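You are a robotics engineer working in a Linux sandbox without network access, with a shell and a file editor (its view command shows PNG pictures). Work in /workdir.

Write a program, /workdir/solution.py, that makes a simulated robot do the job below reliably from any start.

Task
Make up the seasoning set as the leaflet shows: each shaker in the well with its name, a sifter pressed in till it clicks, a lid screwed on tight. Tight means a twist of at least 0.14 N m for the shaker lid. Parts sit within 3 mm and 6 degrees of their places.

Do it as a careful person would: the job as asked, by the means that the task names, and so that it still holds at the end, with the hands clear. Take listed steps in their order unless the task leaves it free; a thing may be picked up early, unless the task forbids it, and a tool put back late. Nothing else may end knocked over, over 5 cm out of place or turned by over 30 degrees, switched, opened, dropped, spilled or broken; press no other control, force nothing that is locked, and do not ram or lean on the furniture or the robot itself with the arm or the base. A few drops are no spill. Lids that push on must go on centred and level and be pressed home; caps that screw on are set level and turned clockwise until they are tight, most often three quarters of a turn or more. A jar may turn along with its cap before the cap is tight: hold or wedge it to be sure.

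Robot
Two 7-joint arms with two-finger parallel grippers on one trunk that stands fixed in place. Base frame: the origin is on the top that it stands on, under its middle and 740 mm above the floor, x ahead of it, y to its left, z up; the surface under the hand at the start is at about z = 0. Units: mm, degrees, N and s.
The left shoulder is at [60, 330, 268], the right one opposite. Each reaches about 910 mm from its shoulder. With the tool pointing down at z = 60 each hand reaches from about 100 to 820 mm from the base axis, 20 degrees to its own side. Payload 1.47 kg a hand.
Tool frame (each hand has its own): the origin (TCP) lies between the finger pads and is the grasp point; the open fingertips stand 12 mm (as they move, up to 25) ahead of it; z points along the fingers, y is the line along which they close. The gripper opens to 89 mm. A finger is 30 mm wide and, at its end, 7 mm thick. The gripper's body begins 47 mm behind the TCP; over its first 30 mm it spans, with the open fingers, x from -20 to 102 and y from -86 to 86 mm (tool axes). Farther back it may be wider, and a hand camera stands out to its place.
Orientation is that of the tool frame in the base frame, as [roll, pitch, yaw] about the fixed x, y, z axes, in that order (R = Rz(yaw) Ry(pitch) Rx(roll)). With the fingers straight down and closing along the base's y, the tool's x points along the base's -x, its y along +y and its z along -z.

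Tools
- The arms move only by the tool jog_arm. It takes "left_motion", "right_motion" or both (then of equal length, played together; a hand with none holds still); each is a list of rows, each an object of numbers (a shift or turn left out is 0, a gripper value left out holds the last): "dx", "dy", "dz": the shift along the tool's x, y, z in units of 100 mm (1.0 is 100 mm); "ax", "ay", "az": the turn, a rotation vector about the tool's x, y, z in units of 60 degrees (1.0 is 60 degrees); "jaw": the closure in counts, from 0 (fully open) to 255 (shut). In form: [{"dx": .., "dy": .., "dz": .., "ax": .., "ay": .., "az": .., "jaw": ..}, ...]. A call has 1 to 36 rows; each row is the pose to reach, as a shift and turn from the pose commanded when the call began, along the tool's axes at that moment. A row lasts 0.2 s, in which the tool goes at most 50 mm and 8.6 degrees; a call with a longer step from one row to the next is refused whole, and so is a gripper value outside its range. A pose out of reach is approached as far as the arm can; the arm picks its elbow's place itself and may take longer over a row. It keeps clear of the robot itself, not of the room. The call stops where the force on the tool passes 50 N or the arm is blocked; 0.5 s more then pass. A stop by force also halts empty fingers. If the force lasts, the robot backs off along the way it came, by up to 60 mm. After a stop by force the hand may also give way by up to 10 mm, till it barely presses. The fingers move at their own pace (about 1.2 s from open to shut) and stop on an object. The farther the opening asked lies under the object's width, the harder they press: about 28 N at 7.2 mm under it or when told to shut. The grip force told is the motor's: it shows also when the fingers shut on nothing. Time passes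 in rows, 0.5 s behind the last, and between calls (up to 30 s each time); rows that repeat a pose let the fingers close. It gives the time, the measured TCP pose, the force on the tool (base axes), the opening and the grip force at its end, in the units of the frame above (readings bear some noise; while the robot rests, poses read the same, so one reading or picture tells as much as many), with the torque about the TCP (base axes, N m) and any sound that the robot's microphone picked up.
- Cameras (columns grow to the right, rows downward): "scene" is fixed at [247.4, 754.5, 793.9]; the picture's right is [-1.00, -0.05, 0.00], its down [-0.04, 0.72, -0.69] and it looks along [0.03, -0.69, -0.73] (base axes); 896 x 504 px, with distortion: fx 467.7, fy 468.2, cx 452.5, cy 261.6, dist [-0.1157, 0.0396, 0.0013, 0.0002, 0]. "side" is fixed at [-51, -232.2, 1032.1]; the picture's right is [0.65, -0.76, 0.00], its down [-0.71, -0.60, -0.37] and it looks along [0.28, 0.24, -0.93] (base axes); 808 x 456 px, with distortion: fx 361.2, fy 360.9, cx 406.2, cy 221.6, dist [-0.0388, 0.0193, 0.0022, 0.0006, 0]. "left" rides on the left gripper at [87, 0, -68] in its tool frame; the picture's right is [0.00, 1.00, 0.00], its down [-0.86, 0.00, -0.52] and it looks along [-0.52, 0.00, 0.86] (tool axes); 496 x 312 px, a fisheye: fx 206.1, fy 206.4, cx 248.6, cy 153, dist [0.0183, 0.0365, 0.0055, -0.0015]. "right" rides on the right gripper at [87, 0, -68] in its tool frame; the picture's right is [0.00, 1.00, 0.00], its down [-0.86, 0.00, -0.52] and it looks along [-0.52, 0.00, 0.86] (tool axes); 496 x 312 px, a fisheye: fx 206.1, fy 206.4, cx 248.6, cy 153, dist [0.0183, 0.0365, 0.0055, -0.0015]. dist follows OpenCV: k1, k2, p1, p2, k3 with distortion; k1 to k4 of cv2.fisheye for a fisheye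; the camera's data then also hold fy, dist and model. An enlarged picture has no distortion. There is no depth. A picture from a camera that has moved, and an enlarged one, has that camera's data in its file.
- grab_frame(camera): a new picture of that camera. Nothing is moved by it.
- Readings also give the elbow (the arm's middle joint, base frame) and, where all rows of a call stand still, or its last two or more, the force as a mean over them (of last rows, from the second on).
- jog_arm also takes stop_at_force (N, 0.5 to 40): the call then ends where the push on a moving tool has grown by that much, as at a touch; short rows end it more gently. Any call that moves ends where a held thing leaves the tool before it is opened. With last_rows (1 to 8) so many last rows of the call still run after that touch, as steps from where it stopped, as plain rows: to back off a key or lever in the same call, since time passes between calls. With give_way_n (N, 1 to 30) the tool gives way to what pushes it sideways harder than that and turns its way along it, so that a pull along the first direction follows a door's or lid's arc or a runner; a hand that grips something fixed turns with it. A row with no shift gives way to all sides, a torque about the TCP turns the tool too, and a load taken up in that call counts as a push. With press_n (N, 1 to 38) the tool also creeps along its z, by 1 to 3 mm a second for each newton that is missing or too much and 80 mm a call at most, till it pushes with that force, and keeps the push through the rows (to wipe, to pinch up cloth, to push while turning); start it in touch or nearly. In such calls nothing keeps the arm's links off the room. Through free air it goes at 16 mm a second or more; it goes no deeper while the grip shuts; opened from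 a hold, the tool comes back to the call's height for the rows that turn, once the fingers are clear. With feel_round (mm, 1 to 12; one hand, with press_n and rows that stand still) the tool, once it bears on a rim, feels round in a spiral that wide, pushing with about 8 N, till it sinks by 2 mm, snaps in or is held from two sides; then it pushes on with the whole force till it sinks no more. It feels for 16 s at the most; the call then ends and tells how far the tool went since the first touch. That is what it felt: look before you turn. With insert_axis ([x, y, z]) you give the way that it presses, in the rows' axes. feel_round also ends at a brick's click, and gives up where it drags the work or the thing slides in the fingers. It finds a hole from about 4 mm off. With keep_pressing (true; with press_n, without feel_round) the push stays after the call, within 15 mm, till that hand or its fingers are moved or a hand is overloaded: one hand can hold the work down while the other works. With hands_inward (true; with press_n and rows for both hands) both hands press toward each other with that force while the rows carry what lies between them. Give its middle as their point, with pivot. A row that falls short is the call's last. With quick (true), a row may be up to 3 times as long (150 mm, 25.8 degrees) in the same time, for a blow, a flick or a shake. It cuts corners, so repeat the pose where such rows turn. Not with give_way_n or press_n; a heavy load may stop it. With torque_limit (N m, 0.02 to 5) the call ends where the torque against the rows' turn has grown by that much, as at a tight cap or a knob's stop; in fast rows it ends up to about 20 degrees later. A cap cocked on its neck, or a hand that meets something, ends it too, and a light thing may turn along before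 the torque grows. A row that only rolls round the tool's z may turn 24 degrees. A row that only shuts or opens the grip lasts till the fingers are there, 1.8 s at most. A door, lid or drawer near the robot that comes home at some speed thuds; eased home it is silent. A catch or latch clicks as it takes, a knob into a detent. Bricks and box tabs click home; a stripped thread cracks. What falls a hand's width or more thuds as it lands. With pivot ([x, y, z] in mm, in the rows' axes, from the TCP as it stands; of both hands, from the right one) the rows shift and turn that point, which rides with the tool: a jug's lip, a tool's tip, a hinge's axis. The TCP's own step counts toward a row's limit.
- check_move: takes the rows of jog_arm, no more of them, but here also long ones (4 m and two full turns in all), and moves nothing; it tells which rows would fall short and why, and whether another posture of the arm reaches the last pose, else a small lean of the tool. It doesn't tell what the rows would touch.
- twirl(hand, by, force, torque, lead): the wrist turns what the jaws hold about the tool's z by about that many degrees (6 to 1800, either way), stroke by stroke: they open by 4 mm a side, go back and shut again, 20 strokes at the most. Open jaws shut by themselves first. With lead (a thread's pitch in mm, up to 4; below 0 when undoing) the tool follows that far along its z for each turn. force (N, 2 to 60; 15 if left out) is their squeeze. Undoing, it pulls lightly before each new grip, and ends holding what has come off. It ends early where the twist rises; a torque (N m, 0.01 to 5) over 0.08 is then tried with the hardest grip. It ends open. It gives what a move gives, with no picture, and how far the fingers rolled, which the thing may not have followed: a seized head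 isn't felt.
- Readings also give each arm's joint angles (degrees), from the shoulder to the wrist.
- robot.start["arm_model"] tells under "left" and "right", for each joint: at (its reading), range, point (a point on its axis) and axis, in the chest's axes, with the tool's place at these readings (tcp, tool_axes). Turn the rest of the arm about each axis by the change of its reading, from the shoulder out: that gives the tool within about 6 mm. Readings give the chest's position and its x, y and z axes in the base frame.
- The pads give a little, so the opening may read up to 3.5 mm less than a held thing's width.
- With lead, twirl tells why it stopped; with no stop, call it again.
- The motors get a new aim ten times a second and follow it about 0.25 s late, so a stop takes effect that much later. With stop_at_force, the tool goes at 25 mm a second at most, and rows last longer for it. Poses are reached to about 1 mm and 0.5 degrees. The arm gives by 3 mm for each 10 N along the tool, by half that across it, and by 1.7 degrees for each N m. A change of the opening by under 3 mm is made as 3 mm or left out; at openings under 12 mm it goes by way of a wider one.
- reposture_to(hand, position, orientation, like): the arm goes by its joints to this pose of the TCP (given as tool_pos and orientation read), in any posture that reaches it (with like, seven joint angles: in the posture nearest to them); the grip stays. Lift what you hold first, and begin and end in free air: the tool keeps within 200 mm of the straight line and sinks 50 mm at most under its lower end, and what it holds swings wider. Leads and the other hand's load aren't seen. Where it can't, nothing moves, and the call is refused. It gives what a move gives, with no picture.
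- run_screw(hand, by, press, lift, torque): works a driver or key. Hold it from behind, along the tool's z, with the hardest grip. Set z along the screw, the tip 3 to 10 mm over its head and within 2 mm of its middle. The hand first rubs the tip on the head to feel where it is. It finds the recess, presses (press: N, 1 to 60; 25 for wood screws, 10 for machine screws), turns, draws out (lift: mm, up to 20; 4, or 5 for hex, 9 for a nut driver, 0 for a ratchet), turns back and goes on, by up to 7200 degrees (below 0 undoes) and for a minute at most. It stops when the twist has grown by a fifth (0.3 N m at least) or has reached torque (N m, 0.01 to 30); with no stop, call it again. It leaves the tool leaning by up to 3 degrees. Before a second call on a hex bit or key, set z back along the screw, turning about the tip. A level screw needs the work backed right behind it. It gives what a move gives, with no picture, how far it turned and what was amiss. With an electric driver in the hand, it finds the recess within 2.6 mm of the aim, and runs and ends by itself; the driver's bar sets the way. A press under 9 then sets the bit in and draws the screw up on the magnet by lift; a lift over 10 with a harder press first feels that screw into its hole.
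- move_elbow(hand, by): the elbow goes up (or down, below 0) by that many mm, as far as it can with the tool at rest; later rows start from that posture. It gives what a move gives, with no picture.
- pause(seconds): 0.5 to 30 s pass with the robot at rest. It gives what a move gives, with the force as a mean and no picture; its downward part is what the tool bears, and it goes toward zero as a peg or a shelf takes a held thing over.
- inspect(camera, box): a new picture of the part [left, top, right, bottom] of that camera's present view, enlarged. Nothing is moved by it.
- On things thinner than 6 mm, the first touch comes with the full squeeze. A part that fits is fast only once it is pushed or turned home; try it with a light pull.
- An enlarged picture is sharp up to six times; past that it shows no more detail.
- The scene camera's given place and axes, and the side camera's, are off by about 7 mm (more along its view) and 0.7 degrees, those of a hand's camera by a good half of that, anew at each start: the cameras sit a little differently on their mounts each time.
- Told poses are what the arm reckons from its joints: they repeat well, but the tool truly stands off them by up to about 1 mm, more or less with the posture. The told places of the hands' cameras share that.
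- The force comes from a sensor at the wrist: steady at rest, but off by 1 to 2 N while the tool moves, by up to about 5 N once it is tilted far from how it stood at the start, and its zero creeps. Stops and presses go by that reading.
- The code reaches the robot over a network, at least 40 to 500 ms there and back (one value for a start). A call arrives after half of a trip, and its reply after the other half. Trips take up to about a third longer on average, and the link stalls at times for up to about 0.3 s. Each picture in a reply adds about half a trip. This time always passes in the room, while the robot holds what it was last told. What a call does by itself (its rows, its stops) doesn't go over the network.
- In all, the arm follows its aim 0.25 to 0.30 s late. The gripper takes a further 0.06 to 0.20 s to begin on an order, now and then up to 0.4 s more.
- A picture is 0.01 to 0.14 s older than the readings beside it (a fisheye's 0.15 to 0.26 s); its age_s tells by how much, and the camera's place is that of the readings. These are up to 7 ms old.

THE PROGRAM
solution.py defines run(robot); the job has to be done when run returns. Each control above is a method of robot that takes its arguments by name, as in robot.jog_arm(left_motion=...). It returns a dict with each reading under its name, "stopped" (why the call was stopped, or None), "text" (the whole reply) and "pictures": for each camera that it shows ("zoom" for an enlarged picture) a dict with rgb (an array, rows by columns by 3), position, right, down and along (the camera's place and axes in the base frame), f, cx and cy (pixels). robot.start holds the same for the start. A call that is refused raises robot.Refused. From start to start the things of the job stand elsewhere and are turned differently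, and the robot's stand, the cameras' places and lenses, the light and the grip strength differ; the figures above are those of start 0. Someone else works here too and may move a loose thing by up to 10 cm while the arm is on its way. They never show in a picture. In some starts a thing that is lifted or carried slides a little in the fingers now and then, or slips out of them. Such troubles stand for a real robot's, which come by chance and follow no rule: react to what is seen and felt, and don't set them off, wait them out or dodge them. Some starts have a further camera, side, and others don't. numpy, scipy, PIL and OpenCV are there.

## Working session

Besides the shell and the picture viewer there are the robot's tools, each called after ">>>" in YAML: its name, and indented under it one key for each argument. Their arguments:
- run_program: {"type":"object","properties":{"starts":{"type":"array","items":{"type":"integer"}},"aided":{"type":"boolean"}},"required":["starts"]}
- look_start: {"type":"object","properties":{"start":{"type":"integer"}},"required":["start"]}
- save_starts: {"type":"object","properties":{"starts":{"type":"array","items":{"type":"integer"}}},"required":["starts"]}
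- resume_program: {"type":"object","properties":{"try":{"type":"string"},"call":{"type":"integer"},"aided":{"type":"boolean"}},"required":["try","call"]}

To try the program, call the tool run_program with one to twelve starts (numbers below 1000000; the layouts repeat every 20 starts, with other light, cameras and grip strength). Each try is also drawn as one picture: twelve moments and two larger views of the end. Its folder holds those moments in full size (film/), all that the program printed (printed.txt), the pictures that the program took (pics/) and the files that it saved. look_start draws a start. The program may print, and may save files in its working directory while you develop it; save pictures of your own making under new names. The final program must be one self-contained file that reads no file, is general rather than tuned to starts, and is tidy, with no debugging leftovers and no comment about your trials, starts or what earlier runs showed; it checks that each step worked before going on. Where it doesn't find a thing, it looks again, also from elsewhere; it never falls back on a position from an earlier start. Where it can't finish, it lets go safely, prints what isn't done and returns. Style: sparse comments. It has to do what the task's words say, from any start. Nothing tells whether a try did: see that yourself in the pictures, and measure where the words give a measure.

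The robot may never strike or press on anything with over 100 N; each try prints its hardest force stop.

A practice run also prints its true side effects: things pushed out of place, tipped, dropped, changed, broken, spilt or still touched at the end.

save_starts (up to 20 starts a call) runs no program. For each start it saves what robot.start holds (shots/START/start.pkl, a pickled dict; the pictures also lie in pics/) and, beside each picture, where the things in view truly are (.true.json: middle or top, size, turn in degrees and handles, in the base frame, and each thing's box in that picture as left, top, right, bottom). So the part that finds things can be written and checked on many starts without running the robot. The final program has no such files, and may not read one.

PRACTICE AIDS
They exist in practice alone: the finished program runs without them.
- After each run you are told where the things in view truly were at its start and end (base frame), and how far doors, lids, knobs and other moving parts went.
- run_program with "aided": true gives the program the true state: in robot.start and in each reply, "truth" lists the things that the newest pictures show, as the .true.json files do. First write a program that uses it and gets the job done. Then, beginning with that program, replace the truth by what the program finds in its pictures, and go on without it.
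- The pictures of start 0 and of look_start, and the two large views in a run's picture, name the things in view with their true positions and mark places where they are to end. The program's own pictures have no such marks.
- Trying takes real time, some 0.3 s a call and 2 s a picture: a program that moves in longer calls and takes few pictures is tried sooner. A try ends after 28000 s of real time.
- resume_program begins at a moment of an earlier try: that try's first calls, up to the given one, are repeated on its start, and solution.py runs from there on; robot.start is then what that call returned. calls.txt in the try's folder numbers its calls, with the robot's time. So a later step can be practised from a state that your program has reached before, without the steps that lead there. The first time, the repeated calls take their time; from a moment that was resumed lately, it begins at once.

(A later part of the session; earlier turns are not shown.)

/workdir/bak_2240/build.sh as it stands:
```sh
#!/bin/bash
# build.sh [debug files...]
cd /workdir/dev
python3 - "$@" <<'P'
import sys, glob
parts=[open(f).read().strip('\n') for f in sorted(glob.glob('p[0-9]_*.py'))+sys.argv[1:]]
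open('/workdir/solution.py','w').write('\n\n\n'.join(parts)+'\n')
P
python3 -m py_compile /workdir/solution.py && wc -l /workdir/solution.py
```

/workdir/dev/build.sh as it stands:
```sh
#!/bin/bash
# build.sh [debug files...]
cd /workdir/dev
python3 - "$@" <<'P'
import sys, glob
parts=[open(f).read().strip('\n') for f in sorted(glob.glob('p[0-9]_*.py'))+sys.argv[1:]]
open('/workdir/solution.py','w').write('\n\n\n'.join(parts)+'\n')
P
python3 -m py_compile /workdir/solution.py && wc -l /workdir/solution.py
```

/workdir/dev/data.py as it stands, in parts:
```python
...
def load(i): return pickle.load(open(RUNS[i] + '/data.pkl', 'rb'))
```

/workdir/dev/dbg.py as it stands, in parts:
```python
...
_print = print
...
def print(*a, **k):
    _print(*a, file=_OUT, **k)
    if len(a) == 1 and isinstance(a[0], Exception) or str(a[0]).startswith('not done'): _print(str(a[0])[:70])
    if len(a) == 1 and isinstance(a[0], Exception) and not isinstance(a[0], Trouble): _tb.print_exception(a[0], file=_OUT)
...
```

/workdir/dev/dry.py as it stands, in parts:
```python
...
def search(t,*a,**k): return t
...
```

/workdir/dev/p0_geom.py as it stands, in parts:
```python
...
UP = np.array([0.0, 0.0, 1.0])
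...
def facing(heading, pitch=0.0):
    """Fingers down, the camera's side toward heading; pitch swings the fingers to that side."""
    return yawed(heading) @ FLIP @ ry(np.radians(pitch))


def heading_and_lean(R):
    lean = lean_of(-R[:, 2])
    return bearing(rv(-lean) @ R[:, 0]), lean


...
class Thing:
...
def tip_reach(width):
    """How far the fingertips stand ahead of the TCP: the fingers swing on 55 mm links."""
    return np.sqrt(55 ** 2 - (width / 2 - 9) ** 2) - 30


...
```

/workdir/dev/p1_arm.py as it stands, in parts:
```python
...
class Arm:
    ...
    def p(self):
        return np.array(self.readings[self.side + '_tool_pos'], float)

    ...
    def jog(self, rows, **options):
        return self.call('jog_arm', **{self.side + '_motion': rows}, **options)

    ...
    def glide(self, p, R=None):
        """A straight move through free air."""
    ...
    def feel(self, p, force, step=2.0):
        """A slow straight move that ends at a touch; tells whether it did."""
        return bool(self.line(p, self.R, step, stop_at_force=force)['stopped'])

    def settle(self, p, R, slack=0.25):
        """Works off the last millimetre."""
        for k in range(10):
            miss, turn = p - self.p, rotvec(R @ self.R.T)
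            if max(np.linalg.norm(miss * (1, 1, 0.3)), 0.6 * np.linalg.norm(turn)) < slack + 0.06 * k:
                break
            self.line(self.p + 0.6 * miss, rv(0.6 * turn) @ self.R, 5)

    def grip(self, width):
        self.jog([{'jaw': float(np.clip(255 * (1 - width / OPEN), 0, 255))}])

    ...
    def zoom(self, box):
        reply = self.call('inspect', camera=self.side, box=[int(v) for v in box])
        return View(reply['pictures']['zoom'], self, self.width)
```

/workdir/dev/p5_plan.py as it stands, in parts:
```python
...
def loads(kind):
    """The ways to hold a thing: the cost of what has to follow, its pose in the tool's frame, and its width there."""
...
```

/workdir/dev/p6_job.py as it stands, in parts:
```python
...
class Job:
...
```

View /workdir/pics/m.png

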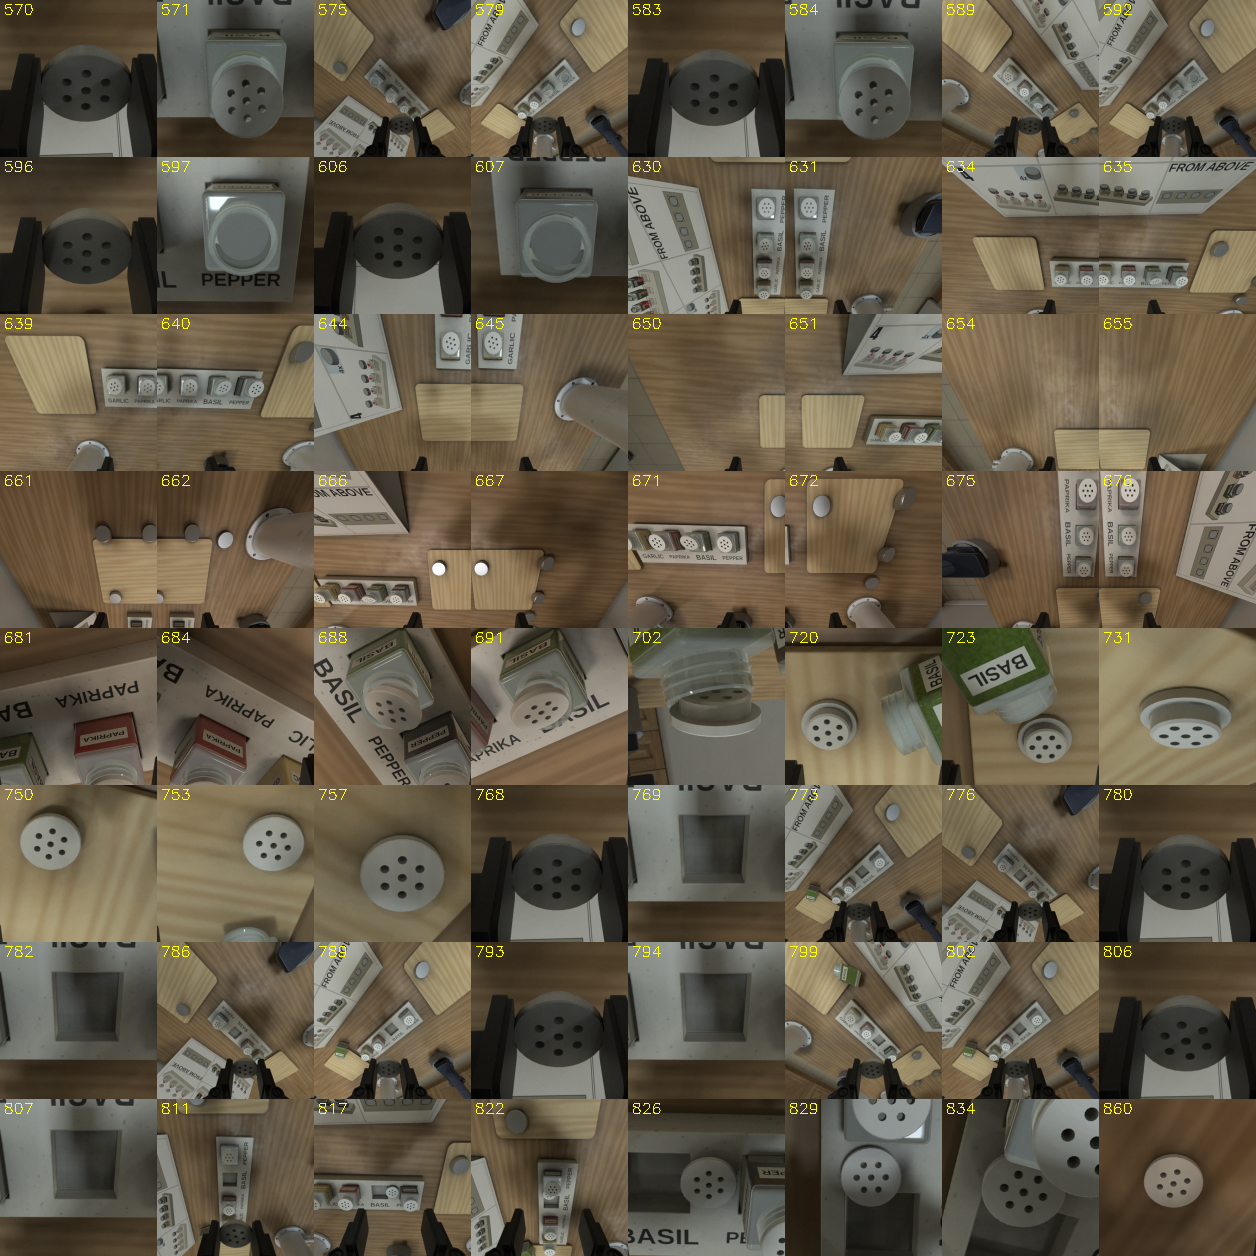

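```bash
cd /workdir/dev && ./build.sh dbg.py
```

```text
1797 /workdir/solution.py
```

>>> run_program:
  starts: [310,311,314,315,316]
  aided: true

```text
start 310: the program ran to its end; ended at 1204 s after 669 calls; force stops 0; side effects: none; picture: runs/031_start310/film.png
truly, at the start (base frame, mm): seasoning block middle [299.0, 193.0, 15.0], turned -85.0 degrees; garlic shaker middle [337.0, 568.0, 46.0], turned -1.0 degrees; paprika shaker middle [274.0, 473.0, 46.0], turned 14.0 degrees; basil shaker middle [391.0, 391.0, 46.0], turned -75.0 degrees; pepper shaker middle [348.0, 502.0, 46.0], turned -68.0 degrees; sifter middle [253.0, -43.0, 16.0], turned 90.0 degrees; sifter middle [253.0, -218.0, 16.0], turned -115.0 degrees; sifter middle [311.0, -50.0, 16.0], turned 155.0 degrees; sifter middle [328.0, -166.0, 16.0], turned 37.0 degrees; shaker lid middle [181.0, -221.0, 10.0], turned -76.0 degrees; shaker lid middle [400.0, -112.0, 20.0], turned 156.0 degrees; shaker lid middle [390.0, -7.0, 20.0], turned 176.0 degrees; shaker lid middle [386.0, -230.0, 19.0], turned -91.0 degrees; lid board middle [325.0, -115.0, 5.0], turned -90.0 degrees; seasoning set leaflet middle [571.0, 238.0, 133.0], turned -83.0 degrees; shaker board middle [320.0, 480.0, 5.0], turned -90.0 degrees
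truly, at the end (base frame, mm): seasoning block middle [299.0, 193.0, 15.0], turned -85.0 degrees; garlic shaker middle [300.0, 306.0, 46.0], turned 95.0 degrees; paprika shaker middle [307.0, 231.0, 46.0], turned 94.0 degrees; basil shaker middle [315.0, 157.0, 46.0], turned 97.0 degrees; pepper shaker middle [322.0, 82.0, 46.0], turned -83.0 degrees; sifter middle [307.0, 231.0, 81.0], turned 50.0 degrees; sifter middle [322.0, 82.0, 81.0], turned -143.0 degrees; sifter middle [300.0, 306.0, 81.0], turned -10.0 degrees; sifter middle [315.0, 157.0, 81.0], turned -83.0 degrees; shaker lid middle [315.0, 157.0, 80.0], turned 45.0 degrees; shaker lid middle [300.0, 306.0, 80.0], turned 89.0 degrees; shaker lid middle [307.0, 231.0, 80.0], turned -68.0 degrees; shaker lid middle [322.0, 82.0, 80.0], turned -160.0 degrees; shaker board middle [320.0, 480.0, 5.0], turned -90.0 degrees; basil plant middle [625.0, -411.0, 125.0], turned -90.0 degrees; lid board middle [325.0, -115.0, 5.0], turned -90.0 degrees
the lid is not where it was thought to be
the lid is not where it was thought to be
the lid is not where it was thought to be
the lid is not where it was thought to be

start 311: the program ran to its end; ended at 1149 s after 681 calls; force stops 0; side effects: none; picture: runs/031_start311/film.png
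truly, at the start (base frame, mm): seasoning block middle [299.0, 97.0, 15.0], turned -91.0 degrees; garlic shaker middle [355.0, 450.0, 46.0], turned -151.0 degrees; paprika shaker middle [247.0, 532.0, 21.0], turned -154.0 degrees; basil shaker middle [398.0, 314.0, 46.0], turned 62.0 degrees; pepper shaker middle [294.0, 305.0, 46.0], turned 41.0 degrees; sifter middle [253.0, -143.0, 16.0], turned 90.0 degrees; sifter middle [248.0, -254.0, 16.0], turned 86.0 degrees; sifter middle [325.0, -143.0, 16.0], turned 90.0 degrees; sifter middle [325.0, -215.0, 16.0], turned 90.0 degrees; shaker lid middle [183.0, -321.0, 10.0], turned -171.0 degrees; shaker lid middle [274.0, -336.0, 16.0], turned 117.0 degrees; shaker lid middle [383.0, -139.0, 20.0], turned -33.0 degrees; shaker lid middle [398.0, -334.0, 17.0], turned -154.0 degrees; seasoning set leaflet middle [567.0, 153.0, 133.0], turned -89.0 degrees; lid board middle [325.0, -215.0, 5.0], turned -90.0 degrees; shaker board middle [320.0, 380.0, 5.0], turned -90.0 degrees
truly, at the end (base frame, mm): seasoning block middle [299.0, 97.0, 15.0], turned -91.0 degrees; garlic shaker middle [313.0, 210.0, 46.0], turned -1.0 degrees; paprika shaker middle [312.0, 134.0, 46.0], turned 180.0 degrees; basil shaker middle [310.0, 60.0, 46.0], turned -1.0 degrees; pepper shaker middle [309.0, -15.0, 46.0], turned 178.0 degrees; sifter middle [312.0, 134.0, 81.0], turned 77.0 degrees; sifter middle [309.0, -15.0, 81.0], turned -122.0 degrees; sifter middle [313.0, 210.0, 81.0], turned 104.0 degrees; sifter middle [310.0, 60.0, 81.0], turned 104.0 degrees; shaker lid middle [309.0, -15.0, 80.0], turned -126.0 degrees; shaker lid middle [310.0, 60.0, 80.0], turned 151.0 degrees; shaker lid middle [313.0, 210.0, 80.0],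 turned 121.0 degrees; shaker lid middle [312.0, 134.0, 80.0], turned 83.0 degrees; lid board middle [325.0, -215.0, 5.0], turned -90.0 degrees; shaker board middle [320.0, 380.0, 5.0], turned -90.0 degrees; basil plant middle [625.0, -511.0, 125.0], turned -90.0 degrees

start 314: the program ran to its end; ended at 1179 s after 607 calls; force stops 0; side effects: none; picture: runs/031_start314/film.png
truly, at the start (base frame, mm): seasoning block middle [312.0, 105.0, 15.0], turned -84.0 degrees; garlic shaker middle [388.0, 464.0, 46.0], turned -91.0 degrees; paprika shaker middle [281.0, 423.0, 46.0], turned 113.0 degrees; basil shaker middle [424.0, 389.0, 43.0], turned -44.0 degrees; pepper shaker middle [268.0, 358.0, 46.0], turned -92.0 degrees; sifter middle [253.0, -143.0, 16.0], turned 90.0 degrees; sifter middle [253.0, -215.0, 16.0], turned 90.0 degrees; sifter middle [367.0, -212.0, 16.0], turned -143.0 degrees; sifter middle [289.0, -288.0, 16.0], turned -93.0 degrees; shaker lid middle [228.0, -294.0, 20.0], turned 30.0 degrees; shaker lid middle [434.0, -209.0, 20.0], turned -61.0 degrees; shaker lid middle [313.0, -119.0, 20.0], turned 96.0 degrees; shaker lid middle [420.0, -330.0, 17.0], turned -146.0 degrees; seasoning set leaflet middle [564.0, 96.0, 133.0], turned -89.0 degrees; lid board middle [325.0, -215.0, 5.0], turned -90.0 degrees; basil plant middle [625.0, -511.0, 125.0], turned -90.0 degrees
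truly, at the end (base frame, mm): seasoning block middle [312.0, 105.0, 15.0], turned -84.0 degrees; garlic shaker middle [312.0, 218.0, 46.0], turned 95.0 degrees; paprika shaker middle [320.0, 143.0, 46.0], turned 8.0 degrees; basil shaker middle [328.0, 68.0, 46.0], turned -85.0 degrees; pepper shaker middle [336.0, -6.0, 46.0], turned 97.0 degrees; sifter middle [312.0, 218.0, 81.0], turned -145.0 degrees; sifter middle [336.0, -6.0, 81.0], turned 36.0 degrees; sifter middle [320.0, 143.0, 81.0], turned -127.0 degrees; sifter middle [328.0, 68.0, 81.0], turned 111.0 degrees; shaker lid middle [328.0, 68.0, 80.0], turned 155.0 degrees; shaker lid middle [320.0, 143.0, 80.0], turned 24.0 degrees; shaker lid middle [312.0, 218.0, 80.0], turned -67.0 degrees; shaker lid middle [336.0, -6.0, 80.0], turned 102.0 degrees; lid board middle [325.0, -215.0, 5.0], turned -90.0 degrees; shaker board middle [313.0, 405.0, 5.0], turned -88.0 degrees; basil plant middle [625.0, -511.0, 125.0], turned -90.0 degrees
a shaker's label is not readable

start 315: the program ran to its end; ended at 1632 s after 1026 calls; force stops 0; side effects: none; picture: runs/031_start315/film.png
truly, at the start (base frame, mm): seasoning block middle [305.0, 90.0, 15.0], turned -90.0 degrees; garlic shaker middle [429.0, 268.0, 21.0], turned -55.0 degrees; paprika shaker middle [254.0, 418.0, 46.0], turned -115.0 degrees; basil shaker middle [317.0, 333.0, 46.0], turned 79.0 degrees; pepper shaker middle [249.0, 528.0, 21.0], turned 97.0 degrees; sifter middle [253.0, -143.0, 16.0], turned 90.0 degrees; sifter middle [265.0, -249.0, 16.0], turned 94.0 degrees; sifter middle [306.0, -171.0, 16.0], turned 180.0 degrees; sifter middle [428.0, -302.0, 16.0], turned -18.0 degrees; shaker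 lid middle [199.0, -311.0, 15.0], turned 53.0 degrees; shaker lid middle [325.0, -319.0, 20.0], turned 147.0 degrees; shaker lid middle [403.0, -96.0, 17.0], turned 24.0 degrees; shaker lid middle [444.0, -191.0, 17.0], turned 67.0 degrees; seasoning set leaflet middle [582.0, 120.0, 133.0], turned -91.0 degrees; lid board middle [325.0, -215.0, 5.0], turned -90.0 degrees; shaker board middle [305.0, 394.0, 5.0], turned -81.0 degrees
truly, at the end (base frame, mm): seasoning block middle [305.0, 90.0, 15.0], turned -90.0 degrees; garlic shaker middle [317.0, 203.0, 46.0], turned -91.0 degrees; paprika shaker middle [317.0, 127.0, 46.0], turned 91.0 degrees; basil shaker middle [317.0, 52.0, 46.0], turned 1.0 degrees; pepper shaker middle [317.0, -22.0, 46.0], turned 180.0 degrees; sifter middle [317.0, 203.0, 81.0], turned -47.0 degrees; sifter middle [317.0, -22.0, 81.0], turned -74.0 degrees; sifter middle [317.0, 127.0, 81.0], turned -164.0 degrees; sifter middle [317.0, 52.0, 81.0], turned 106.0 degrees; shaker lid middle [317.0, 52.0, 80.0], turned 76.0 degrees; shaker lid middle [317.0, 127.0, 80.0], turned 138.0 degrees; shaker lid middle [317.0, 203.0, 80.0], turned -66.0 degrees; shaker lid middle [317.0, -22.0, 80.0], turned 72.0 degrees; lid board middle [325.0, -215.0, 5.0], turned -90.0 degrees; shaker board middle [305.0, 394.0, 5.0], turned -81.0 degrees; basil plant middle [625.0, -511.0, 125.0], turned -90.0 degrees
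the shaker is not where it was thought to be
the shaker is not where it was thought to be
the shaker is not where it was thought to be
the shaker is not where it was thought to be
the shaker is not where it was thought to be
the shaker is not where it was thought to be
the sifter did not go in
the sifter did not go in
the lid is not where it was thought to be
the lid is not where it was thought to be

start 316: the program ran to its end; ended at 1097 s after 587 calls; force stops 0; side effects: none; picture: runs/031_start316/film.png
truly, at the start (base frame, mm): seasoning block middle [314.0, 195.0, 15.0], turned -88.0 degrees; garlic shaker middle [410.0, 399.0, 46.0], turned -35.0 degrees; paprika shaker middle [254.0, 547.0, 46.0], turned -57.0 degrees; basil shaker middle [339.0, 449.0, 46.0], turned -114.0 degrees; pepper shaker middle [274.0, 434.0, 46.0], turned -94.0 degrees; sifter middle [253.0, -43.0, 16.0], turned 90.0 degrees; sifter middle [253.0, -115.0, 16.0], turned 90.0 degrees; sifter middle [391.0, -172.0, 16.0], turned -173.0 degrees; sifter middle [325.0, -115.0, 16.0], turned 90.0 degrees; shaker lid middle [205.0, -194.0, 17.0], turned -177.0 degrees; shaker lid middle [281.0, -171.0, 20.0], turned 14.0 degrees; shaker lid middle [390.0, -16.0, 20.0], turned 24.0 degrees; shaker lid middle [322.0, -31.0, 20.0], turned 87.0 degrees; seasoning set leaflet middle [574.0, 272.0, 133.0], turned -90.0 degrees; lid board middle [325.0, -115.0, 5.0], turned -90.0 degrees; shaker board middle [320.0, 480.0, 5.0], turned -90.0 degrees
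truly, at the end (base frame, mm): seasoning block middle [314.0, 195.0, 15.0], turned -88.0 degrees; garlic shaker middle [322.0, 307.0, 46.0], turned 2.0 degrees; paprika shaker middle [325.0, 233.0, 46.0], turned 92.0 degrees; basil shaker middle [328.0, 157.0, 46.0], turned -88.0 degrees; pepper shaker middle [330.0, 83.0, 46.0], turned 3.0 degrees; sifter middle [328.0, 157.0, 81.0], turned -73.0 degrees; sifter middle [324.0, 233.0, 81.0], turned 138.0 degrees; sifter middle [330.0, 83.0, 81.0], turned -72.0 degrees; sifter middle [322.0, 307.0, 81.0], turned 47.0 degrees; shaker lid middle [330.0, 83.0, 80.0], turned -48.0 degrees; shaker lid middle [328.0, 157.0, 80.0], turned -26.0 degrees; shaker lid middle [322.0, 307.0, 80.0], turned -173.0 degrees; shaker lid middle [324.0, 233.0, 80.0], turned -109.0 degrees; shaker board middle [320.0, 480.0, 5.0], turned -90.0 degrees; basil plant middle [625.0, -411.0, 125.0], turned -90.0 degrees; lid board middle [325.0, -115.0, 5.0], turned -90.0 degrees
the sifter did not go in
```

```bash
cd /workdir/runs && for r in 031_start315 031_start316; do echo == $r; grep -B5 -A4 "did not go in" $r/dbg.txt | cut -c1-200; done; echo; sed -n 1,3p 031_start311/dbg.txt | cut -c1-250; grep -E "felt|gauge" 031_start311/dbg.txt | cut -c1-200 | sed -n 13,26p
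```

```text
== 031_start315
#625 t840 cpu1.4 examine: left sifter [ 307.  -170.1   16.1] tilt 0.0 yaw 59.8 s0.00 m0.82 | truth sifter d=[1.  0.9 0.1] tilt 0 yaw 180.0
#634 t855 cpu0.0 take: left p [ 308.2 -169.8   41. ] head -15 slant 0 w 32.5 seen m0.90 load [-0.7  0.  24.7] lean [0. 0.]
#642 t866 cpu0.3 gauge_load: load [-2.6  0.6 25.1] lean [-0.4  0.4] | truth sifter d=[1.2 0.7 0.9] tilt 1 yaw 15.0
#643 t866 cpu0.1 gauge_seat: paprika [318.  127.6  80.5] head -179
   felt down to [318.  127.   86.4] short of goal [ 0.  -0.5  8.9] F [-0.4, 0.4, 0.7]  | truth sifter d=[1.  1.  0.4] tilt 0 yaw 15.0
the sifter did not go in
#653 t882 cpu0.2 gauge_load: load [-0.8 -0.  25. ] lean [-0.4  0.4] | truth sifter d=[0.8 0.5 0.3] tilt 0 yaw -165.0
#654 t882 cpu0.1 gauge_seat: paprika [318.4 127.4  80.5] head 0
   felt down to [318.5 127.2  82.4] short of goal [ 0.1 -0.1  4.9] F [-0.2, 0.2, 0.9]  | truth sifter d=[0.5 0.2 0.4] tilt 0 yaw -165.0
   #670 insert/press_sifter jog_arm [319.1 126.8 109.6] w 0.0  ['heard: snap']
--
#726 t979 cpu1.3 examine: right sifter [ 264.4 -249.5   15.6] tilt 0.0 yaw 94.2 s0.00 m0.89 | truth sifter d=[-0.6 -0.5 -0.4] tilt 0 yaw 94.0
#736 t996 cpu0.0 take: right p [ 264.  -249.4   39.6] head -11 slant 0 w 32.5 seen m0.89 load [ 0.5  0.  23.8] lean [0. 0.]
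#741 t1001 cpu0.4 gauge_load: load [ 0.4  1.3 23.7] lean [-0.2  0.3] | truth sifter d=[-0.1 -2.1 -0. ] tilt 0 yaw 105.0
#742 t1001 cpu0.1 gauge_seat: pepper [317.8 -24.9  80.5] head 0
   felt down to [318.2 -24.8  86. ] short of goal [0.3 0.1 8.5] F [-0.8, -0.1, 0.8]  | truth sifter d=[ 0.2 -1.8  0. ] tilt 0 yaw 105.0
the sifter did not go in
#752 t1017 cpu0.3 gauge_load: load [ 2.  -0.9 23.5] lean [-0.2  0.2] | truth sifter d=[-0.5 -1.7  0.5] tilt 0 yaw -75.0
#753 t1017 cpu0.1 gauge_seat: pepper [317.  -24.2  80.5] head -180
   felt down to [317.3 -24.3  83.2] short of goal [ 0.2 -0.1  5.7] F [-0.9, 0.2, 0.6]  | truth sifter d=[ 0.3 -2.3  0.2] tilt 0 yaw -75.0
   #771 insert/press_sifter jog_arm [317.5 -22.1 110.3] w 0.0  ['heard: snap']
== 031_start316
#332 t519 cpu1.2 examine: left sifter [251.9 -42.8  16.1] tilt 0.0 yaw 30.0 s0.00 m0.89 | truth sifter d=[-1.1  0.2  0.1] tilt 0 yaw 90.0
#339 t531 cpu0.0 take: left p [251.7 -43.1  40.6] head -15 slant 0 w 32.6 seen m0.90 load [ 0.4 -0.  24.3] lean [0. 0.]
#344 t537 cpu0.2 gauge_load: load [-0.1 -0.2 24.5] lean [-0.1  0.1] | truth sifter d=[-0.5 -0.1  0.3] tilt 0 yaw 107.0
#345 t537 cpu0.1 gauge_seat: basil [327.  157.9  80.5] head 2
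   felt down to [327.4 157.5  86.6] short of goal [ 0.6 -0.4  9.1] F [-0.4, 0.0, 0.7]  | truth sifter d=[-1.6  0.5  0.6] tilt 0 yaw 107.0
the sifter did not go in
#356 t556 cpu0.3 gauge_load: load [ 1.7  0.7 24.7] lean [-0.1 -0.1] | truth sifter d=[-0.5  0.3  0.8] tilt 0 yaw -73.0
#357 t556 cpu0.1 gauge_seat: basil [326.8 158.   80.5] head -178
   felt down to [327.3 158.1  82.2] short of goal [0.4 0.3 4.8] F [0.0, 0.2, 0.2]  | truth sifter d=[-0.7  1.1  0.2] tilt 0 yaw -73.0
   #371 insert/press_sifter jog_arm [327.6 157.4 109.9] w 0.0  ['heard: snap']

#113 t127 cpu30.4 survey: {'garlic': 0, 'paprika': 1, 'basil': 2, 'pepper': 3} [-2.7 -2.2 -5.1 -0.1 -0.2 -0. ] [ 2.8 -0.4 -0.6 -0.   0.   0. ]
  block [299.3  98.1  15. ] tilt 0.0 yaw -91.2 s0.00 m0.95
  leaflet [539.8 150.5 132.3] tilt 27.0 yaw -88.7 s0.89 m0.47
#299 t415 cpu0.2 gauge_load: load [-0.4  0.6 24. ] lean [-0.4  0.3] | truth sifter d=[-1.6 -0.6  0.5] tilt 0 yaw 104.0
#300 t415 cpu0.1 gauge_seat: garlic [312.7 208.3  80.5] head -1
   felt down to [312.5 208.9  83.1] short of goal [-0.1  0.6  5.6] F [-0.4, -0.1, 1.3]  | truth sifter d=[-1.5 -1.1  1.1] tilt 0 yaw 104.0
#341 t475 cpu0.2 gauge_load: load [ 0.8  0.5 24.6] lean [0.4 0.3] | truth sifter d=[-1.1 -0.2  0.4] tilt 1 yaw 76.0
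#342 t475 cpu0.1 gauge_seat: paprika [311.3 133.2  80.5] head -1
   felt down to [311.1 133.5  82.5] short of goal [-0.2  0.4  5. ] F [-0.4, 0.5, 1.7]  | truth sifter d=[-0.9 -0.5  0.5] tilt 0 yaw 76.0
#392 t540 cpu0.2 gauge_load: load [-0.6  0.8 24.2] lean [-0.   0.1] | truth sifter d=[1.2 0.4 1.2] tilt 0 yaw 104.0
#393 t540 cpu0.1 gauge_seat: basil [310.9  60.4  80.5] head 179
   felt down to [311.4  60.6  82.6] short of goal [0.5 0.2 5.1] F [-0.1, 0.0, 0.3]  | truth sifter d=[1.4 0.6 0.6] tilt 0 yaw 104.0
#443 t615 cpu0.3 gauge_load: load [ 1.9 -0.3 24.6] lean [ 0.1 -0.1] | truth sifter d=[-0.4 -0.4  0.6] tilt 0 yaw -121.0
#444 t615 cpu0.1 gauge_seat: pepper [308.  -15.7  80.5] head 179
   felt down to [308.5 -15.8  82.4] short of goal [0.4 0.  4.9] F [-0.2, 0.0, 1.6]  | truth sifter d=[-0.5 -0.8  0.4] tilt 0 yaw -121.0
#487 t680 cpu0.5 gauge_load: load [ 0.5  0.2 19.7] lean [-0.1  0.1] | truth shaker lid d=[-0.5 -0.5  0.5] tilt 0 yaw -59.0
#488 t680 cpu0.1 gauge_seat: garlic [312.6 208.5  80. ] head -1
```

```bash
cd /workdir/runs && sed -n 1,75p 031_start315/dbg.txt | cut -c1-190 | grep -v -E "felt|gauge_"; echo ======; grep -B3 -A6 "not where" 031_start310/dbg.txt | cut -c1-190; sed -n 2,17p 031_start310/dbg.txt
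```

```text
#112 t126 cpu29.0 survey: {'garlic': 0, 'paprika': 1, 'basil': 2, 'pepper': 3} [-0.1 -0.3 -4.9 -0.1  0.1  0. ] [ 3.3  3.   1.5  0.1 -0.2 -0.1]
  block [305.   88.6  15. ] tilt 0.0 yaw -90.3 s0.00 m0.96
  leaflet [557.2 120.5 132.3] tilt 27.0 yaw -90.6 s0.93 m0.46
  shaker board [305.4 394.4   5. ] tilt 0.0 yaw 8.8 s2.74 m0.49
  lid board [ 324.1 -215.1    5. ] tilt 0.0 yaw -0.1 s1.94 m0.51
  shaker [254.  418.2  46.2] tilt 0.4 yaw 64.5 s1.76 m0.56
  shaker [318.2 332.7  46.4] tilt 0.2 yaw -11.7 s1.48 m0.56
  shaker [429.2 267.6  22.8] tilt 90.0 yaw -145.9 s0.90 m0.54
  sifter [ 252.4 -142.9   16.6] tilt 1.2 yaw 29.4 s1.09 m0.70
  sifter [ 305.3 -171.1   16.5] tilt 0.7 yaw -0.5 s1.08 m0.68
  sifter [ 263.9 -249.    16. ] tilt 0.8 yaw 34.1 s1.07 m0.69
  sifter [ 426.8 -302.6   16.1] tilt 2.5 yaw 101.9 s1.02 m0.62
  lid [ 323.6 -319.3   19.9] tilt 2.0 yaw -0.6 s0.98 m0.73
  lid [487.  124.9  23.1] tilt 119.5 yaw 11.4 s0.77 m0.65
  lid [ 197.8 -311.    15.1] tilt 13.8 yaw 9.1 s0.74 m0.55
  lid [402.2 -96.9  17.1] tilt 19.9 yaw 27.5 s0.73 m0.54
  doubts 
#168 t206 cpu8.5 seek: shaker swept True
  seat [317.5 201.   47.8] tilt 0.0 yaw -90.3 s0.00 m0.00 | truth basil shaker d=[   0.5 -132.     1.8] tilt 0 yaw 79.0
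  seat [317.2 126.   47.8] tilt 0.0 yaw -90.3 s0.00 m0.00 | truth garlic shaker d=[-111.8 -142.    26.8] tilt 90 yaw -55.0
  seat [316.8  51.   47.8] tilt 0.0 yaw -90.3 s0.00 m0.00 | truth garlic shaker d=[-112.2 -217.    26.8] tilt 90 yaw -55.0
  seat [316.5 -24.   47.8] tilt 0.0 yaw -90.3 s0.00 m0.00 | truth garlic shaker d=[-112.5 -292.    26.8] tilt 90 yaw -55.0
the shaker is not where it was thought to be
the shaker is not where it was thought to be
the shaker is not where it was thought to be
the shaker is not where it was thought to be
#207 t263 cpu0.6 examine: left basil [317.9 333.   46.1] tilt 0.0 yaw -11.1 s0.00 m0.90 | truth basil shaker d=[ 0.9 -0.   0.1] tilt 0 yaw 79.0
#214 t276 cpu0.0 take: left p [318.2 333.1  68. ] head 79 slant 0 w 41.9 seen m0.91 load [-0.1 -0.  22. ] lean [0. 0.]
#234 t298 cpu0.0 done: basil shaker
#244 t310 cpu0.6 examine: left paprika [254.5 417.9  45.8] tilt 0.0 yaw 65.4 s0.00 m0.95 | truth paprika shaker d=[ 0.5 -0.1 -0.2] tilt 0 yaw -115.0
#253 t324 cpu0.0 take: left p [253.7 417.4  67.4] head -24 slant 0 w 41.9 seen m0.91 load [ 0.2 -0.  21.5] lean [0. 0.]
#265 t342 cpu0.0 done: paprika shaker
#276 t358 cpu0.9 examine: left garlic [429.7 268.5  21.8] tilt 89.9 yaw -127.6 s1.10 m0.92 | truth garlic shaker d=[0.7 0.5 0.8] tilt 90 yaw -55.0
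#286 t376 cpu0.0 take: left p [428.9 267.8  34. ] head -54 slant 0 w 41.9 seen m0.64 load [-0.1 -0.  12.3] lean [ 0. 90.]
#294 t389 cpu0.3 put_down: garlic [350.7 390.   31. ] tilt 90.0 yaw -150.0 s0.00 m0.00 slant 0
#300 t396 cpu0.9 examine: left garlic [351.2 390.2  31.5] tilt 90.3 yaw -167.4 s0.99 m0.78 | truth garlic shaker d=[0.2 0.2 0.5] tilt 90 yaw -10.0
#308 t408 cpu0.0 take: left p [356.7 393.1  41.2] head 30 slant 30 w 41.9 seen m0.69 load [ 0.3  0.  11.2] lean [ 0. 60.]
#317 t424 cpu0.5 put_down: garlic [365.6 390.6  46. ] tilt 0.0 yaw -90.0 s0.00 m0.00 slant 60
#326 t437 cpu0.6 examine: left garlic [365.9 390.1  45.8] tilt 0.0 yaw -0.0 s0.00 m0.83 | truth garlic shaker d=[ 0.9  0.1 -0.2] tilt 0 yaw 90.0
#333 t448 cpu0.0 take: left p [365.4 389.9  67.9] head 0 slant 0 w 41.9 seen m0.81 load [ 0.8 -0.  22.1] lean [0. 0.]
#343 t465 cpu0.0 done: garlic shaker
#393 t514 cpu8.2 seek: shaker swept True
  seat [317.9 -21.8  47.8] tilt 0.0 yaw -89.9 s0.00 m0.00 | truth basil shaker d=[ -0.1 -73.8   1.8] tilt 0 yaw 0.0
the shaker is not where it was thought to be
#456 t589 cpu10.0 seek: shaker swept True
  seat [317.9 -21.8  47.8] tilt 0.0 yaw -89.9 s0.00 m0.00 | truth basil shaker d=[ -0.1 -73.8   1.8] tilt 0 yaw 0.0
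the shaker is not where it was thought to be
#517 t665 cpu9.2 seek: shaker swept True
  shaker [249.5 528.3  21.1] tilt 90.1 yaw -164.2 s1.03 m0.54 | truth pepper shaker d=[0.5 0.3 0.1] tilt 90 yaw 97.0
  seat [317.9 -21.8  47.8] tilt 0.0 yaw -89.9 s0.00 m0.00 | truth basil shaker d=[ -0.1 -73.8   1.8] tilt 0 yaw 0.0
#528 t687 cpu1.6 examine: left pepper [249.8 528.2  21.3] tilt 90.3 yaw -106.2 s1.03 m0.82 | truth pepper shaker d=[0.8 0.2 0.3] tilt 90 yaw 97.0
#536 t701 cpu0.0 take: left p [249.4 532.5  32.3] head 97 slant 20 w 41.9 seen m0.74 load [ 0.  -0.  11.6] lean [ 0. 70.]
#546 t718 cpu0.6 put_down: pepper [259.6 554.8  36. ] tilt 0.0 yaw -150.0 s0.00 m0.00 slant 68
#556 t730 cpu0.7 examine: left pepper [260.1 554.5  35.8] tilt 0.0 yaw -150.2 s0.00 m0.88 | truth pepper shaker d=[ 1.1  0.5 -0.2] tilt 0 yaw 30.0
#564 t744 cpu0.0 take: left p [259.9 554.2  57.7] head 30 slant 0 w 41.9 seen m0.92 load [ 0.  -0.  21.8] lean [0. 0.]
#577 t765 cpu0.0 done: pepper shaker
#585 t779 cpu1.6 examine: left sifter [ 254.3 -142.3   15.6] tilt 0.0 yaw 150.2 s0.00 m0.88 | truth sifter d=[ 1.3  0.7 -0.4] tilt 0 yaw 90.0
#594 t797 cpu0.0 take: left p [ 254.3 -142.    39.9] head 150 slant 0 w 33.5 seen m0.90 load [ 0.4 -0.  24. ] lean [0. 0.]
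   #613 insert/press_sifter jog_arm [319.6 201.8 109.6] w 0.0  ['heard: snap']
#613 t823 cpu0.0 done: garlic sifter
======
   felt down to [314.2 156.7  86.6] short of goal [0.2 0.3 9.6] F [-1.1, -0.1, 1.2]  | truth shaker lid d=[-0.8 -0.3  0.6] tilt 0 yaw -138.0
   #535 insert/screw_lid twirl [314.5 156.6  99.8] w 62.0 the twist at the wrist rose to the torque asked for ['fingers rolled: 570.0', 'strokes: 5']
#535 t944 cpu0.0 done: basil lid
the lid is not where it was thought to be
#550 t977 cpu6.6 seek: lid swept False
  lid [607.3  61.   22.8] tilt 78.2 yaw 72.8 s0.78 m0.70 | truth shaker lid d=[292.3 -96.  -57.2] tilt 0 yaw 45.0
  lid [633.9  29.6  23.7] tilt 72.5 yaw -46.6 s0.50 m0.37 | truth shaker lid d=[ 318.9 -127.4  -56.3] tilt 0 yaw 45.0
  lid [545.7  16.3  17.5] tilt 66.0 yaw -21.0 s0.49 m0.44 | truth shaker lid d=[ 230.7 -140.7  -62.5] tilt 0 yaw 45.0
the lid is not where it was thought to be
the lid is not where it was thought to be
the lid is not where it was thought to be
#633 t1083 cpu34.1 seek: lid swept True
  lid [ 387.  -230.    17.2] tilt 24.5 yaw 21.5 s0.58 m0.46 | truth shaker lid d=[ 1.  -0.  -0.8] tilt 28 yaw -91.0
  lid [336.2 276.8  57.9] tilt 59.5 yaw 121.0 s0.46 m0.34 | truth shaker lid d=[ 36.2 -29.2 -22.1] tilt 0 yaw 89.0
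  seat [320.3  82.4  85. ] tilt 0.0 yaw -84.6 s0.00 m0.00 | truth shaker lid d=[  5.3 -74.6   5. ] tilt 0 yaw 45.0
#640 t1121 cpu1.3 examine: right lid [ 387.3 -229.4   19.2] tilt 24.9 yaw -164.7 s1.05 m0.76 | truth shaker lid d=[1.3 0.6 1.2] tilt 28 yaw -91.0
#648 t1135 cpu0.0 take: right p [ 387.7 -238.4   36. ] head 77 slant 25 w 40.8 seen m0.74 load [ 0.7 -0.  18.8] lean [0. 0.]
  block [299.  192.9  15. ] tilt 0.0 yaw -84.6 s0.00 m0.95
  leaflet [543.5 234.7 132.3] tilt 27.0 yaw -82.9 s1.05 m0.50
  shaker board [318.4 480.4   5. ] tilt 0.0 yaw 0.1 s1.98 m0.57
  lid board [ 325.3 -115.     5. ] tilt 0.0 yaw 0.1 s1.88 m0.68
  shaker [272.5 473.1  46.8] tilt 0.3 yaw 13.5 s1.72 m0.65
  shaker [389.7 391.3  46.6] tilt 0.1 yaw 14.6 s1.27 m0.63
  shaker [346.7 502.1  46.4] tilt 0.2 yaw 21.9 s1.23 m0.58
  shaker [335.2 568.6  45.8] tilt 0.8 yaw 89.0 s0.75 m0.46
  sifter [ 328.4 -166.1   16. ] tilt 1.0 yaw 36.8 s1.06 m0.71
  sifter [311.4 -49.9  16. ] tilt 1.8 yaw 35.0 s1.05 m0.71
  sifter [ 253.3 -218.2   16.2] tilt 1.3 yaw 4.9 s1.05 m0.71
  sifter [253.3 -42.9  16.1] tilt 1.6 yaw 29.9 s1.04 m0.72
  lid [390.4  -6.8  20.1] tilt 0.7 yaw -82.7 s0.96 m0.68
  lid [ 400.6 -112.1   19.8] tilt 0.9 yaw 6.6 s0.94 m0.71
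  lid [489.3 130.2  19.8] tilt 121.1 yaw -37.4 s0.83 m0.71
  lid [ 181.1 -221.3   10. ] tilt 2.9 yaw -2.9 s0.83 m0.61
```

```bash
cd /workdir/dev && cat x_head.py | head -40; cat offjob.py lg.py | head -90; sed -n 1,3p /workdir/runs/030_start311/calls.txt
```

```text
import numpy as np
def show(tag,r):
    p=np.array(r['right_tool_pos'])
    t=[t for t in r.get('truth',[]) if t['name']=='sifter']
    t=min(t,key=lambda t:np.linalg.norm(t['centre']-p)) if t else None
    print(tag,r['right_tool_pos'],'w',r['right_gripper_width'],'g',r['right_gripper_force'],'F',r['right_wrist_force'],'T',r['right_wrist_torque'],t and (t['centre'],t['tilt'],t['yaw']),[l for l in r['text'].split('\n') if 'heard' in l],(r['stopped'] or '')[:40])
def pic(robot): robot.inspect(camera='right',box=[190,130,310,250])
from lg import *
exec(compile(open('/workdir/dev/p6_job.py').read(),'p6_job.py','exec'))
class FakeRobot:
    class Refused(Exception): pass
    def __init__(s,run): s.start=pickle.load(open(glob.glob('/workdir/runs/%s*'%run)[0]+'/log.pkl','rb'))['start']
def job_of(run,block,leaflet,boards=(),shakers=4):
    j=Job(FakeRobot(run)); j.block=Thing('block',(*block[:2],15),yawed(block[2])); j.wells={s:k for k,s in enumerate(SPICES)}
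    l=Thing('leaflet',(*leaflet[:2],132.3),yawed(leaflet[2])@rv([-27,0,0])); b=yawed(l.yaw)
    j.unseen=[l,Thing('wall', l.p + b @ (0, 200, 0), b, (2000, 200, 2000))]
    j.boards=[Thing(k,(x,y,5),yawed(a)) for k,x,y,a in boards]
    for s in SPICES[:shakers]: j.stacks[s]=['shaker']
    return j
from lib import *
def getlog(run):
    r=glob.glob('/workdir/runs/%s*'%run)[0]
    d=pickle.load(open(r+'/log.pkl','rb'))
    for k,e in enumerate(d['log']): e['k']=k+1
    final={s:[e['mount'] for e in d['log'] if e['side']==s][-1] for s in ('left','right')}
    for e in d['log']:
        if e['picture'] is not None:
            a=FakeArm(e['side']); a.mount=final[e['side']]; e['view']=lambda e=e,a=a: View(e['picture'],a,e['width'])
    return d['log']
def held_of(e):
    k,p,R=e['load']; return Thing(k,e['p']+e['R']@p,e['R']@R)
def true_near(e,kind,p):
    c=[t for t in (e['truth'] or []) if t['name'].endswith({'lid':'shaker lid'}.get(kind,kind))]
    return min(c,key=lambda t:np.linalg.norm(t['centre']-p)) if c else None
def label(img,s):
    cv2.putText(img,s,(5,22),0,0.7,(255,255,0),2); return img
1 1.9 s reposture_to
2 4.2 s reposture_to
3 5.3 s pause
```

```bash
cd /workdir/dev && cat > mk_resume.py <<'E'
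# mk_resume.py debugrun state_index -> x_state.py, which defines resumed(robot) -> Job
import sys,pickle,glob,base64,zlib,numpy as np
d=pickle.load(open(glob.glob('/workdir/runs/%s*'%sys.argv[1])[0]+'/log.pkl','rb'))
st=d['start']; s=d['states'][int(sys.argv[2])]
pics={k:dict(st['pictures'][k],rgb=np.zeros_like(st['pictures'][k]['rgb'])) for k in ('left','right')}
blob=base64.b85encode(zlib.compress(pickle.dumps(dict(start={'arm_model':st['arm_model'],'chest position':st['chest position'],'pictures':pics},state=s))))
print([(i,x['kind'],x['k'],sum(map(len,x['stacks'].values()))) for i,x in enumerate(d['states'])])
open('x_state.py','w').write('''import base64 as _b, zlib as _z
_D=_pickle.loads(_z.decompress(_b.b85decode(%r)))
def resumed(robot):
    now=dict(robot.start); robot.start.update(_D['start']); job=Job(robot); s=_D['state']
    T=lambda t: Thing(*t)
    job.block,job.wells,job.stacks=T(s['block']),s['wells'],s['stacks']
    for n in ('loose','boards','unseen'): setattr(job,n,[T(t) for t in s[n]])
    for a,m in zip(job.arms,s['mounts']): a.mount=m
    return job
'''%blob)
E
python3 mk_resume.py 031_start311 12
cat > x_cock.py <<'E'
def _show(job,arm,tag):
    arm.zoom((150,60,350,260)); th=arm.readings.get('truth') or []
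    _print(tag,arm.p,[(t['name'],t['centre'],t['tilt']) for t in th if t['name'] in('sifter','basil shaker')])
def _main(robot):
    job=resumed(robot); arm=min(job.arms,key=lambda a:a.p[2]); job.active=arm
    _print(arm.side,arm.p,arm.width,job.stacks)
    _show(job,arm,'start')
    seat=job.seat('basil','sifter'); arm.glide(arm.p+25*UP); _show(job,arm,'up')
    top = seat.p + UP * (seat.half[2] + tip_reach(0)); R=facing(heading_and_lean(arm.R)[0])
    arm.glide(top+25*UP,R); arm.grip(0); arm.settle(top+18*UP,R)
    arm.feel(top-2*UP,4,1.5); _show(job,arm,'touch'); 
    for force in (8,18,26,34):
        if not re.search('snap|click', arm.heard):
            arm.jog([{}]*5,press_n=force); _show(job,arm,'%d %s %s'%(force,arm.heard,arm.readings[arm.side+'_wrist_force']))
    arm.glide(top+50*UP,R); arm.grip(54); _show(job,arm,'end')
E
./build.sh dbg.py x_state.py x_cock.py
```

```text
[(0, 'shaker', 113, 0), (1, 'shaker', 134, 0), (2, 'shaker', 151, 1), (3, 'shaker', 168, 1), (4, 'shaker', 185, 2), (5, 'shaker', 200, 2), (6, 'shaker', 213, 3), (7, 'shaker', 234, 3), (8, 'shaker', 241, 3), (9, 'shaker', 260, 3), (10, 'sifter', 275, 4), (11, 'sifter', 292, 4), (12, 'sifter', 317, 5), (13, 'sifter', 335, 5), (14, 'sifter', 367, 6), (15, 'sifter', 387, 6), (16, 'sifter', 410, 7), (17, 'sifter', 438, 7), (18, 'lid', 460, 8), (19, 'lid', 480, 8), (20, 'lid', 497, 9), (21, 'lid', 523, 9), (22, 'lid', 530, 9), (23, 'lid', 548, 9), (24, 'lid', 564, 10), (25, 'lid', 582, 10), (26, 'lid', 589, 10), (27, 'lid', 604, 10), (28, 'lid', 617, 11), (29, 'lid', 636, 11), (30, 'lid', 643, 11), (31, 'lid', 658, 11)]
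1825 /workdir/solution.py
```

>>> resume_program:
  try: "030_start311"
  call: 393
  aided: true

```text
start 311: the program ran to its end; ended at 579 s after 21 calls; force stops 0; side effects: none; picture: runs/032_start311/film.png
truly, at the start (base frame, mm): seasoning block middle [299.0, 97.0, 15.0], turned -91.0 degrees; garlic shaker middle [355.0, 450.0, 46.0], turned -151.0 degrees; paprika shaker middle [247.0, 532.0, 21.0], turned -154.0 degrees; basil shaker middle [398.0, 314.0, 46.0], turned 62.0 degrees; pepper shaker middle [294.0, 305.0, 46.0], turned 41.0 degrees; sifter middle [253.0, -143.0, 16.0], turned 90.0 degrees; sifter middle [248.0, -254.0, 16.0], turned 86.0 degrees; sifter middle [325.0, -143.0, 16.0], turned 90.0 degrees; sifter middle [325.0, -215.0, 16.0], turned 90.0 degrees; shaker lid middle [183.0, -321.0, 10.0], turned -171.0 degrees; shaker lid middle [274.0, -336.0, 16.0], turned 117.0 degrees; shaker lid middle [383.0, -139.0, 20.0], turned -33.0 degrees; shaker lid middle [398.0, -334.0, 17.0], turned -154.0 degrees; seasoning set leaflet middle [567.0, 153.0, 133.0], turned -89.0 degrees; lid board middle [325.0, -215.0, 5.0], turned -90.0 degrees; shaker board middle [320.0, 380.0, 5.0], turned -90.0 degrees
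truly, at the end (base frame, mm): seasoning block middle [299.0, 97.0, 15.0], turned -91.0 degrees; garlic shaker middle [314.0, 209.0, 46.0], turned -1.0 degrees; paprika shaker middle [312.0, 134.0, 46.0], turned 179.0 degrees; basil shaker middle [311.0, 60.0, 46.0], turned 179.0 degrees; pepper shaker middle [309.0, -16.0, 46.0], turned 179.0 degrees; sifter middle [312.0, 134.0, 81.0], turned 59.0 degrees; sifter middle [248.0, -254.0, 16.0], turned 86.0 degrees; sifter middle [314.0, 209.0, 81.0], turned 104.0 degrees; sifter middle [311.0, 60.0, 81.0], turned 81.0 degrees; shaker lid middle [183.0, -321.0, 10.0], turned -171.0 degrees; shaker lid middle [274.0, -336.0, 16.0], turned 117.0 degrees; shaker lid middle [383.0, -139.0, 20.0], turned -33.0 degrees; shaker lid middle [398.0, -334.0, 17.0], turned -154.0 degrees; seasoning set leaflet middle [567.0, 153.0, 133.0], turned -89.0 degrees; lid board middle [325.0, -215.0, 5.0], turned -90.0 degrees; shaker board middle [320.0, 380.0, 5.0], turned -90.0 degrees
right [310.3  58.7 128.8] 32.3 {'garlic': ['shaker', 'sifter'], 'paprika': ['shaker'], 'basil': ['shaker'], 'pepper': ['shaker']}
start [310.3  58.7 128.8] [('basil shaker', [310.0, 60.0, 46.0], 0), ('sifter', [312.0, 134.0, 81.0], 0), ('sifter', [248.0, -254.0, 16.0], 0), ('sifter', [314.0, 209.0, 81.0], 0), ('sifter', [309.0, 59.0, 103.0], 0)]
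up [310.   58.3 153.8] [('basil shaker', [310.0, 60.0, 46.0], 0), ('sifter', [312.0, 134.0, 81.0], 0), ('sifter', [248.0, -254.0, 16.0], 0), ('sifter', [314.0, 209.0, 81.0], 0), ('sifter', [309.0, 59.0, 128.0], 0)]
touch [309.   59.  119.7] [('basil shaker', [310.0, 60.0, 46.0], 0), ('sifter', [312.0, 134.0, 81.0], 0), ('sifter', [248.0, -254.0, 16.0], 0), ('sifter', [314.0, 209.0, 81.0], 0), ('sifter', [310.0, 60.0, 82.0], 0)]
8  [-2.6, -2.7, 9.5] [309.5  59.9 111.4] [('basil shaker', [310.0, 60.0, 46.0], 1), ('sifter', [312.0, 134.0, 81.0], 0), ('sifter', [248.0, -254.0, 16.0], 0), ('sifter', [314.0, 209.0, 81.0], 0), ('sifter', [311.0, 61.0, 82.0], 1)]
18 heard: snap [-4.2, -5.0, 17.1] [309.6  60.5 110.4] [('basil shaker', [311.0, 61.0, 46.0], 1), ('sifter', [312.0, 134.0, 81.0], 0), ('sifter', [248.0, -254.0, 16.0], 0), ('sifter', [314.0, 209.0, 81.0], 0), ('sifter', [311.0, 61.0, 81.0], 1)]
end [309.   58.6 160.1] [('basil shaker', [311.0, 60.0, 46.0], 0), ('sifter', [312.0, 134.0, 81.0], 0), ('sifter', [248.0, -254.0, 16.0], 0), ('sifter', [314.0, 209.0, 81.0], 0), ('sifter', [311.0, 60.0, 81.0], 0)]
```

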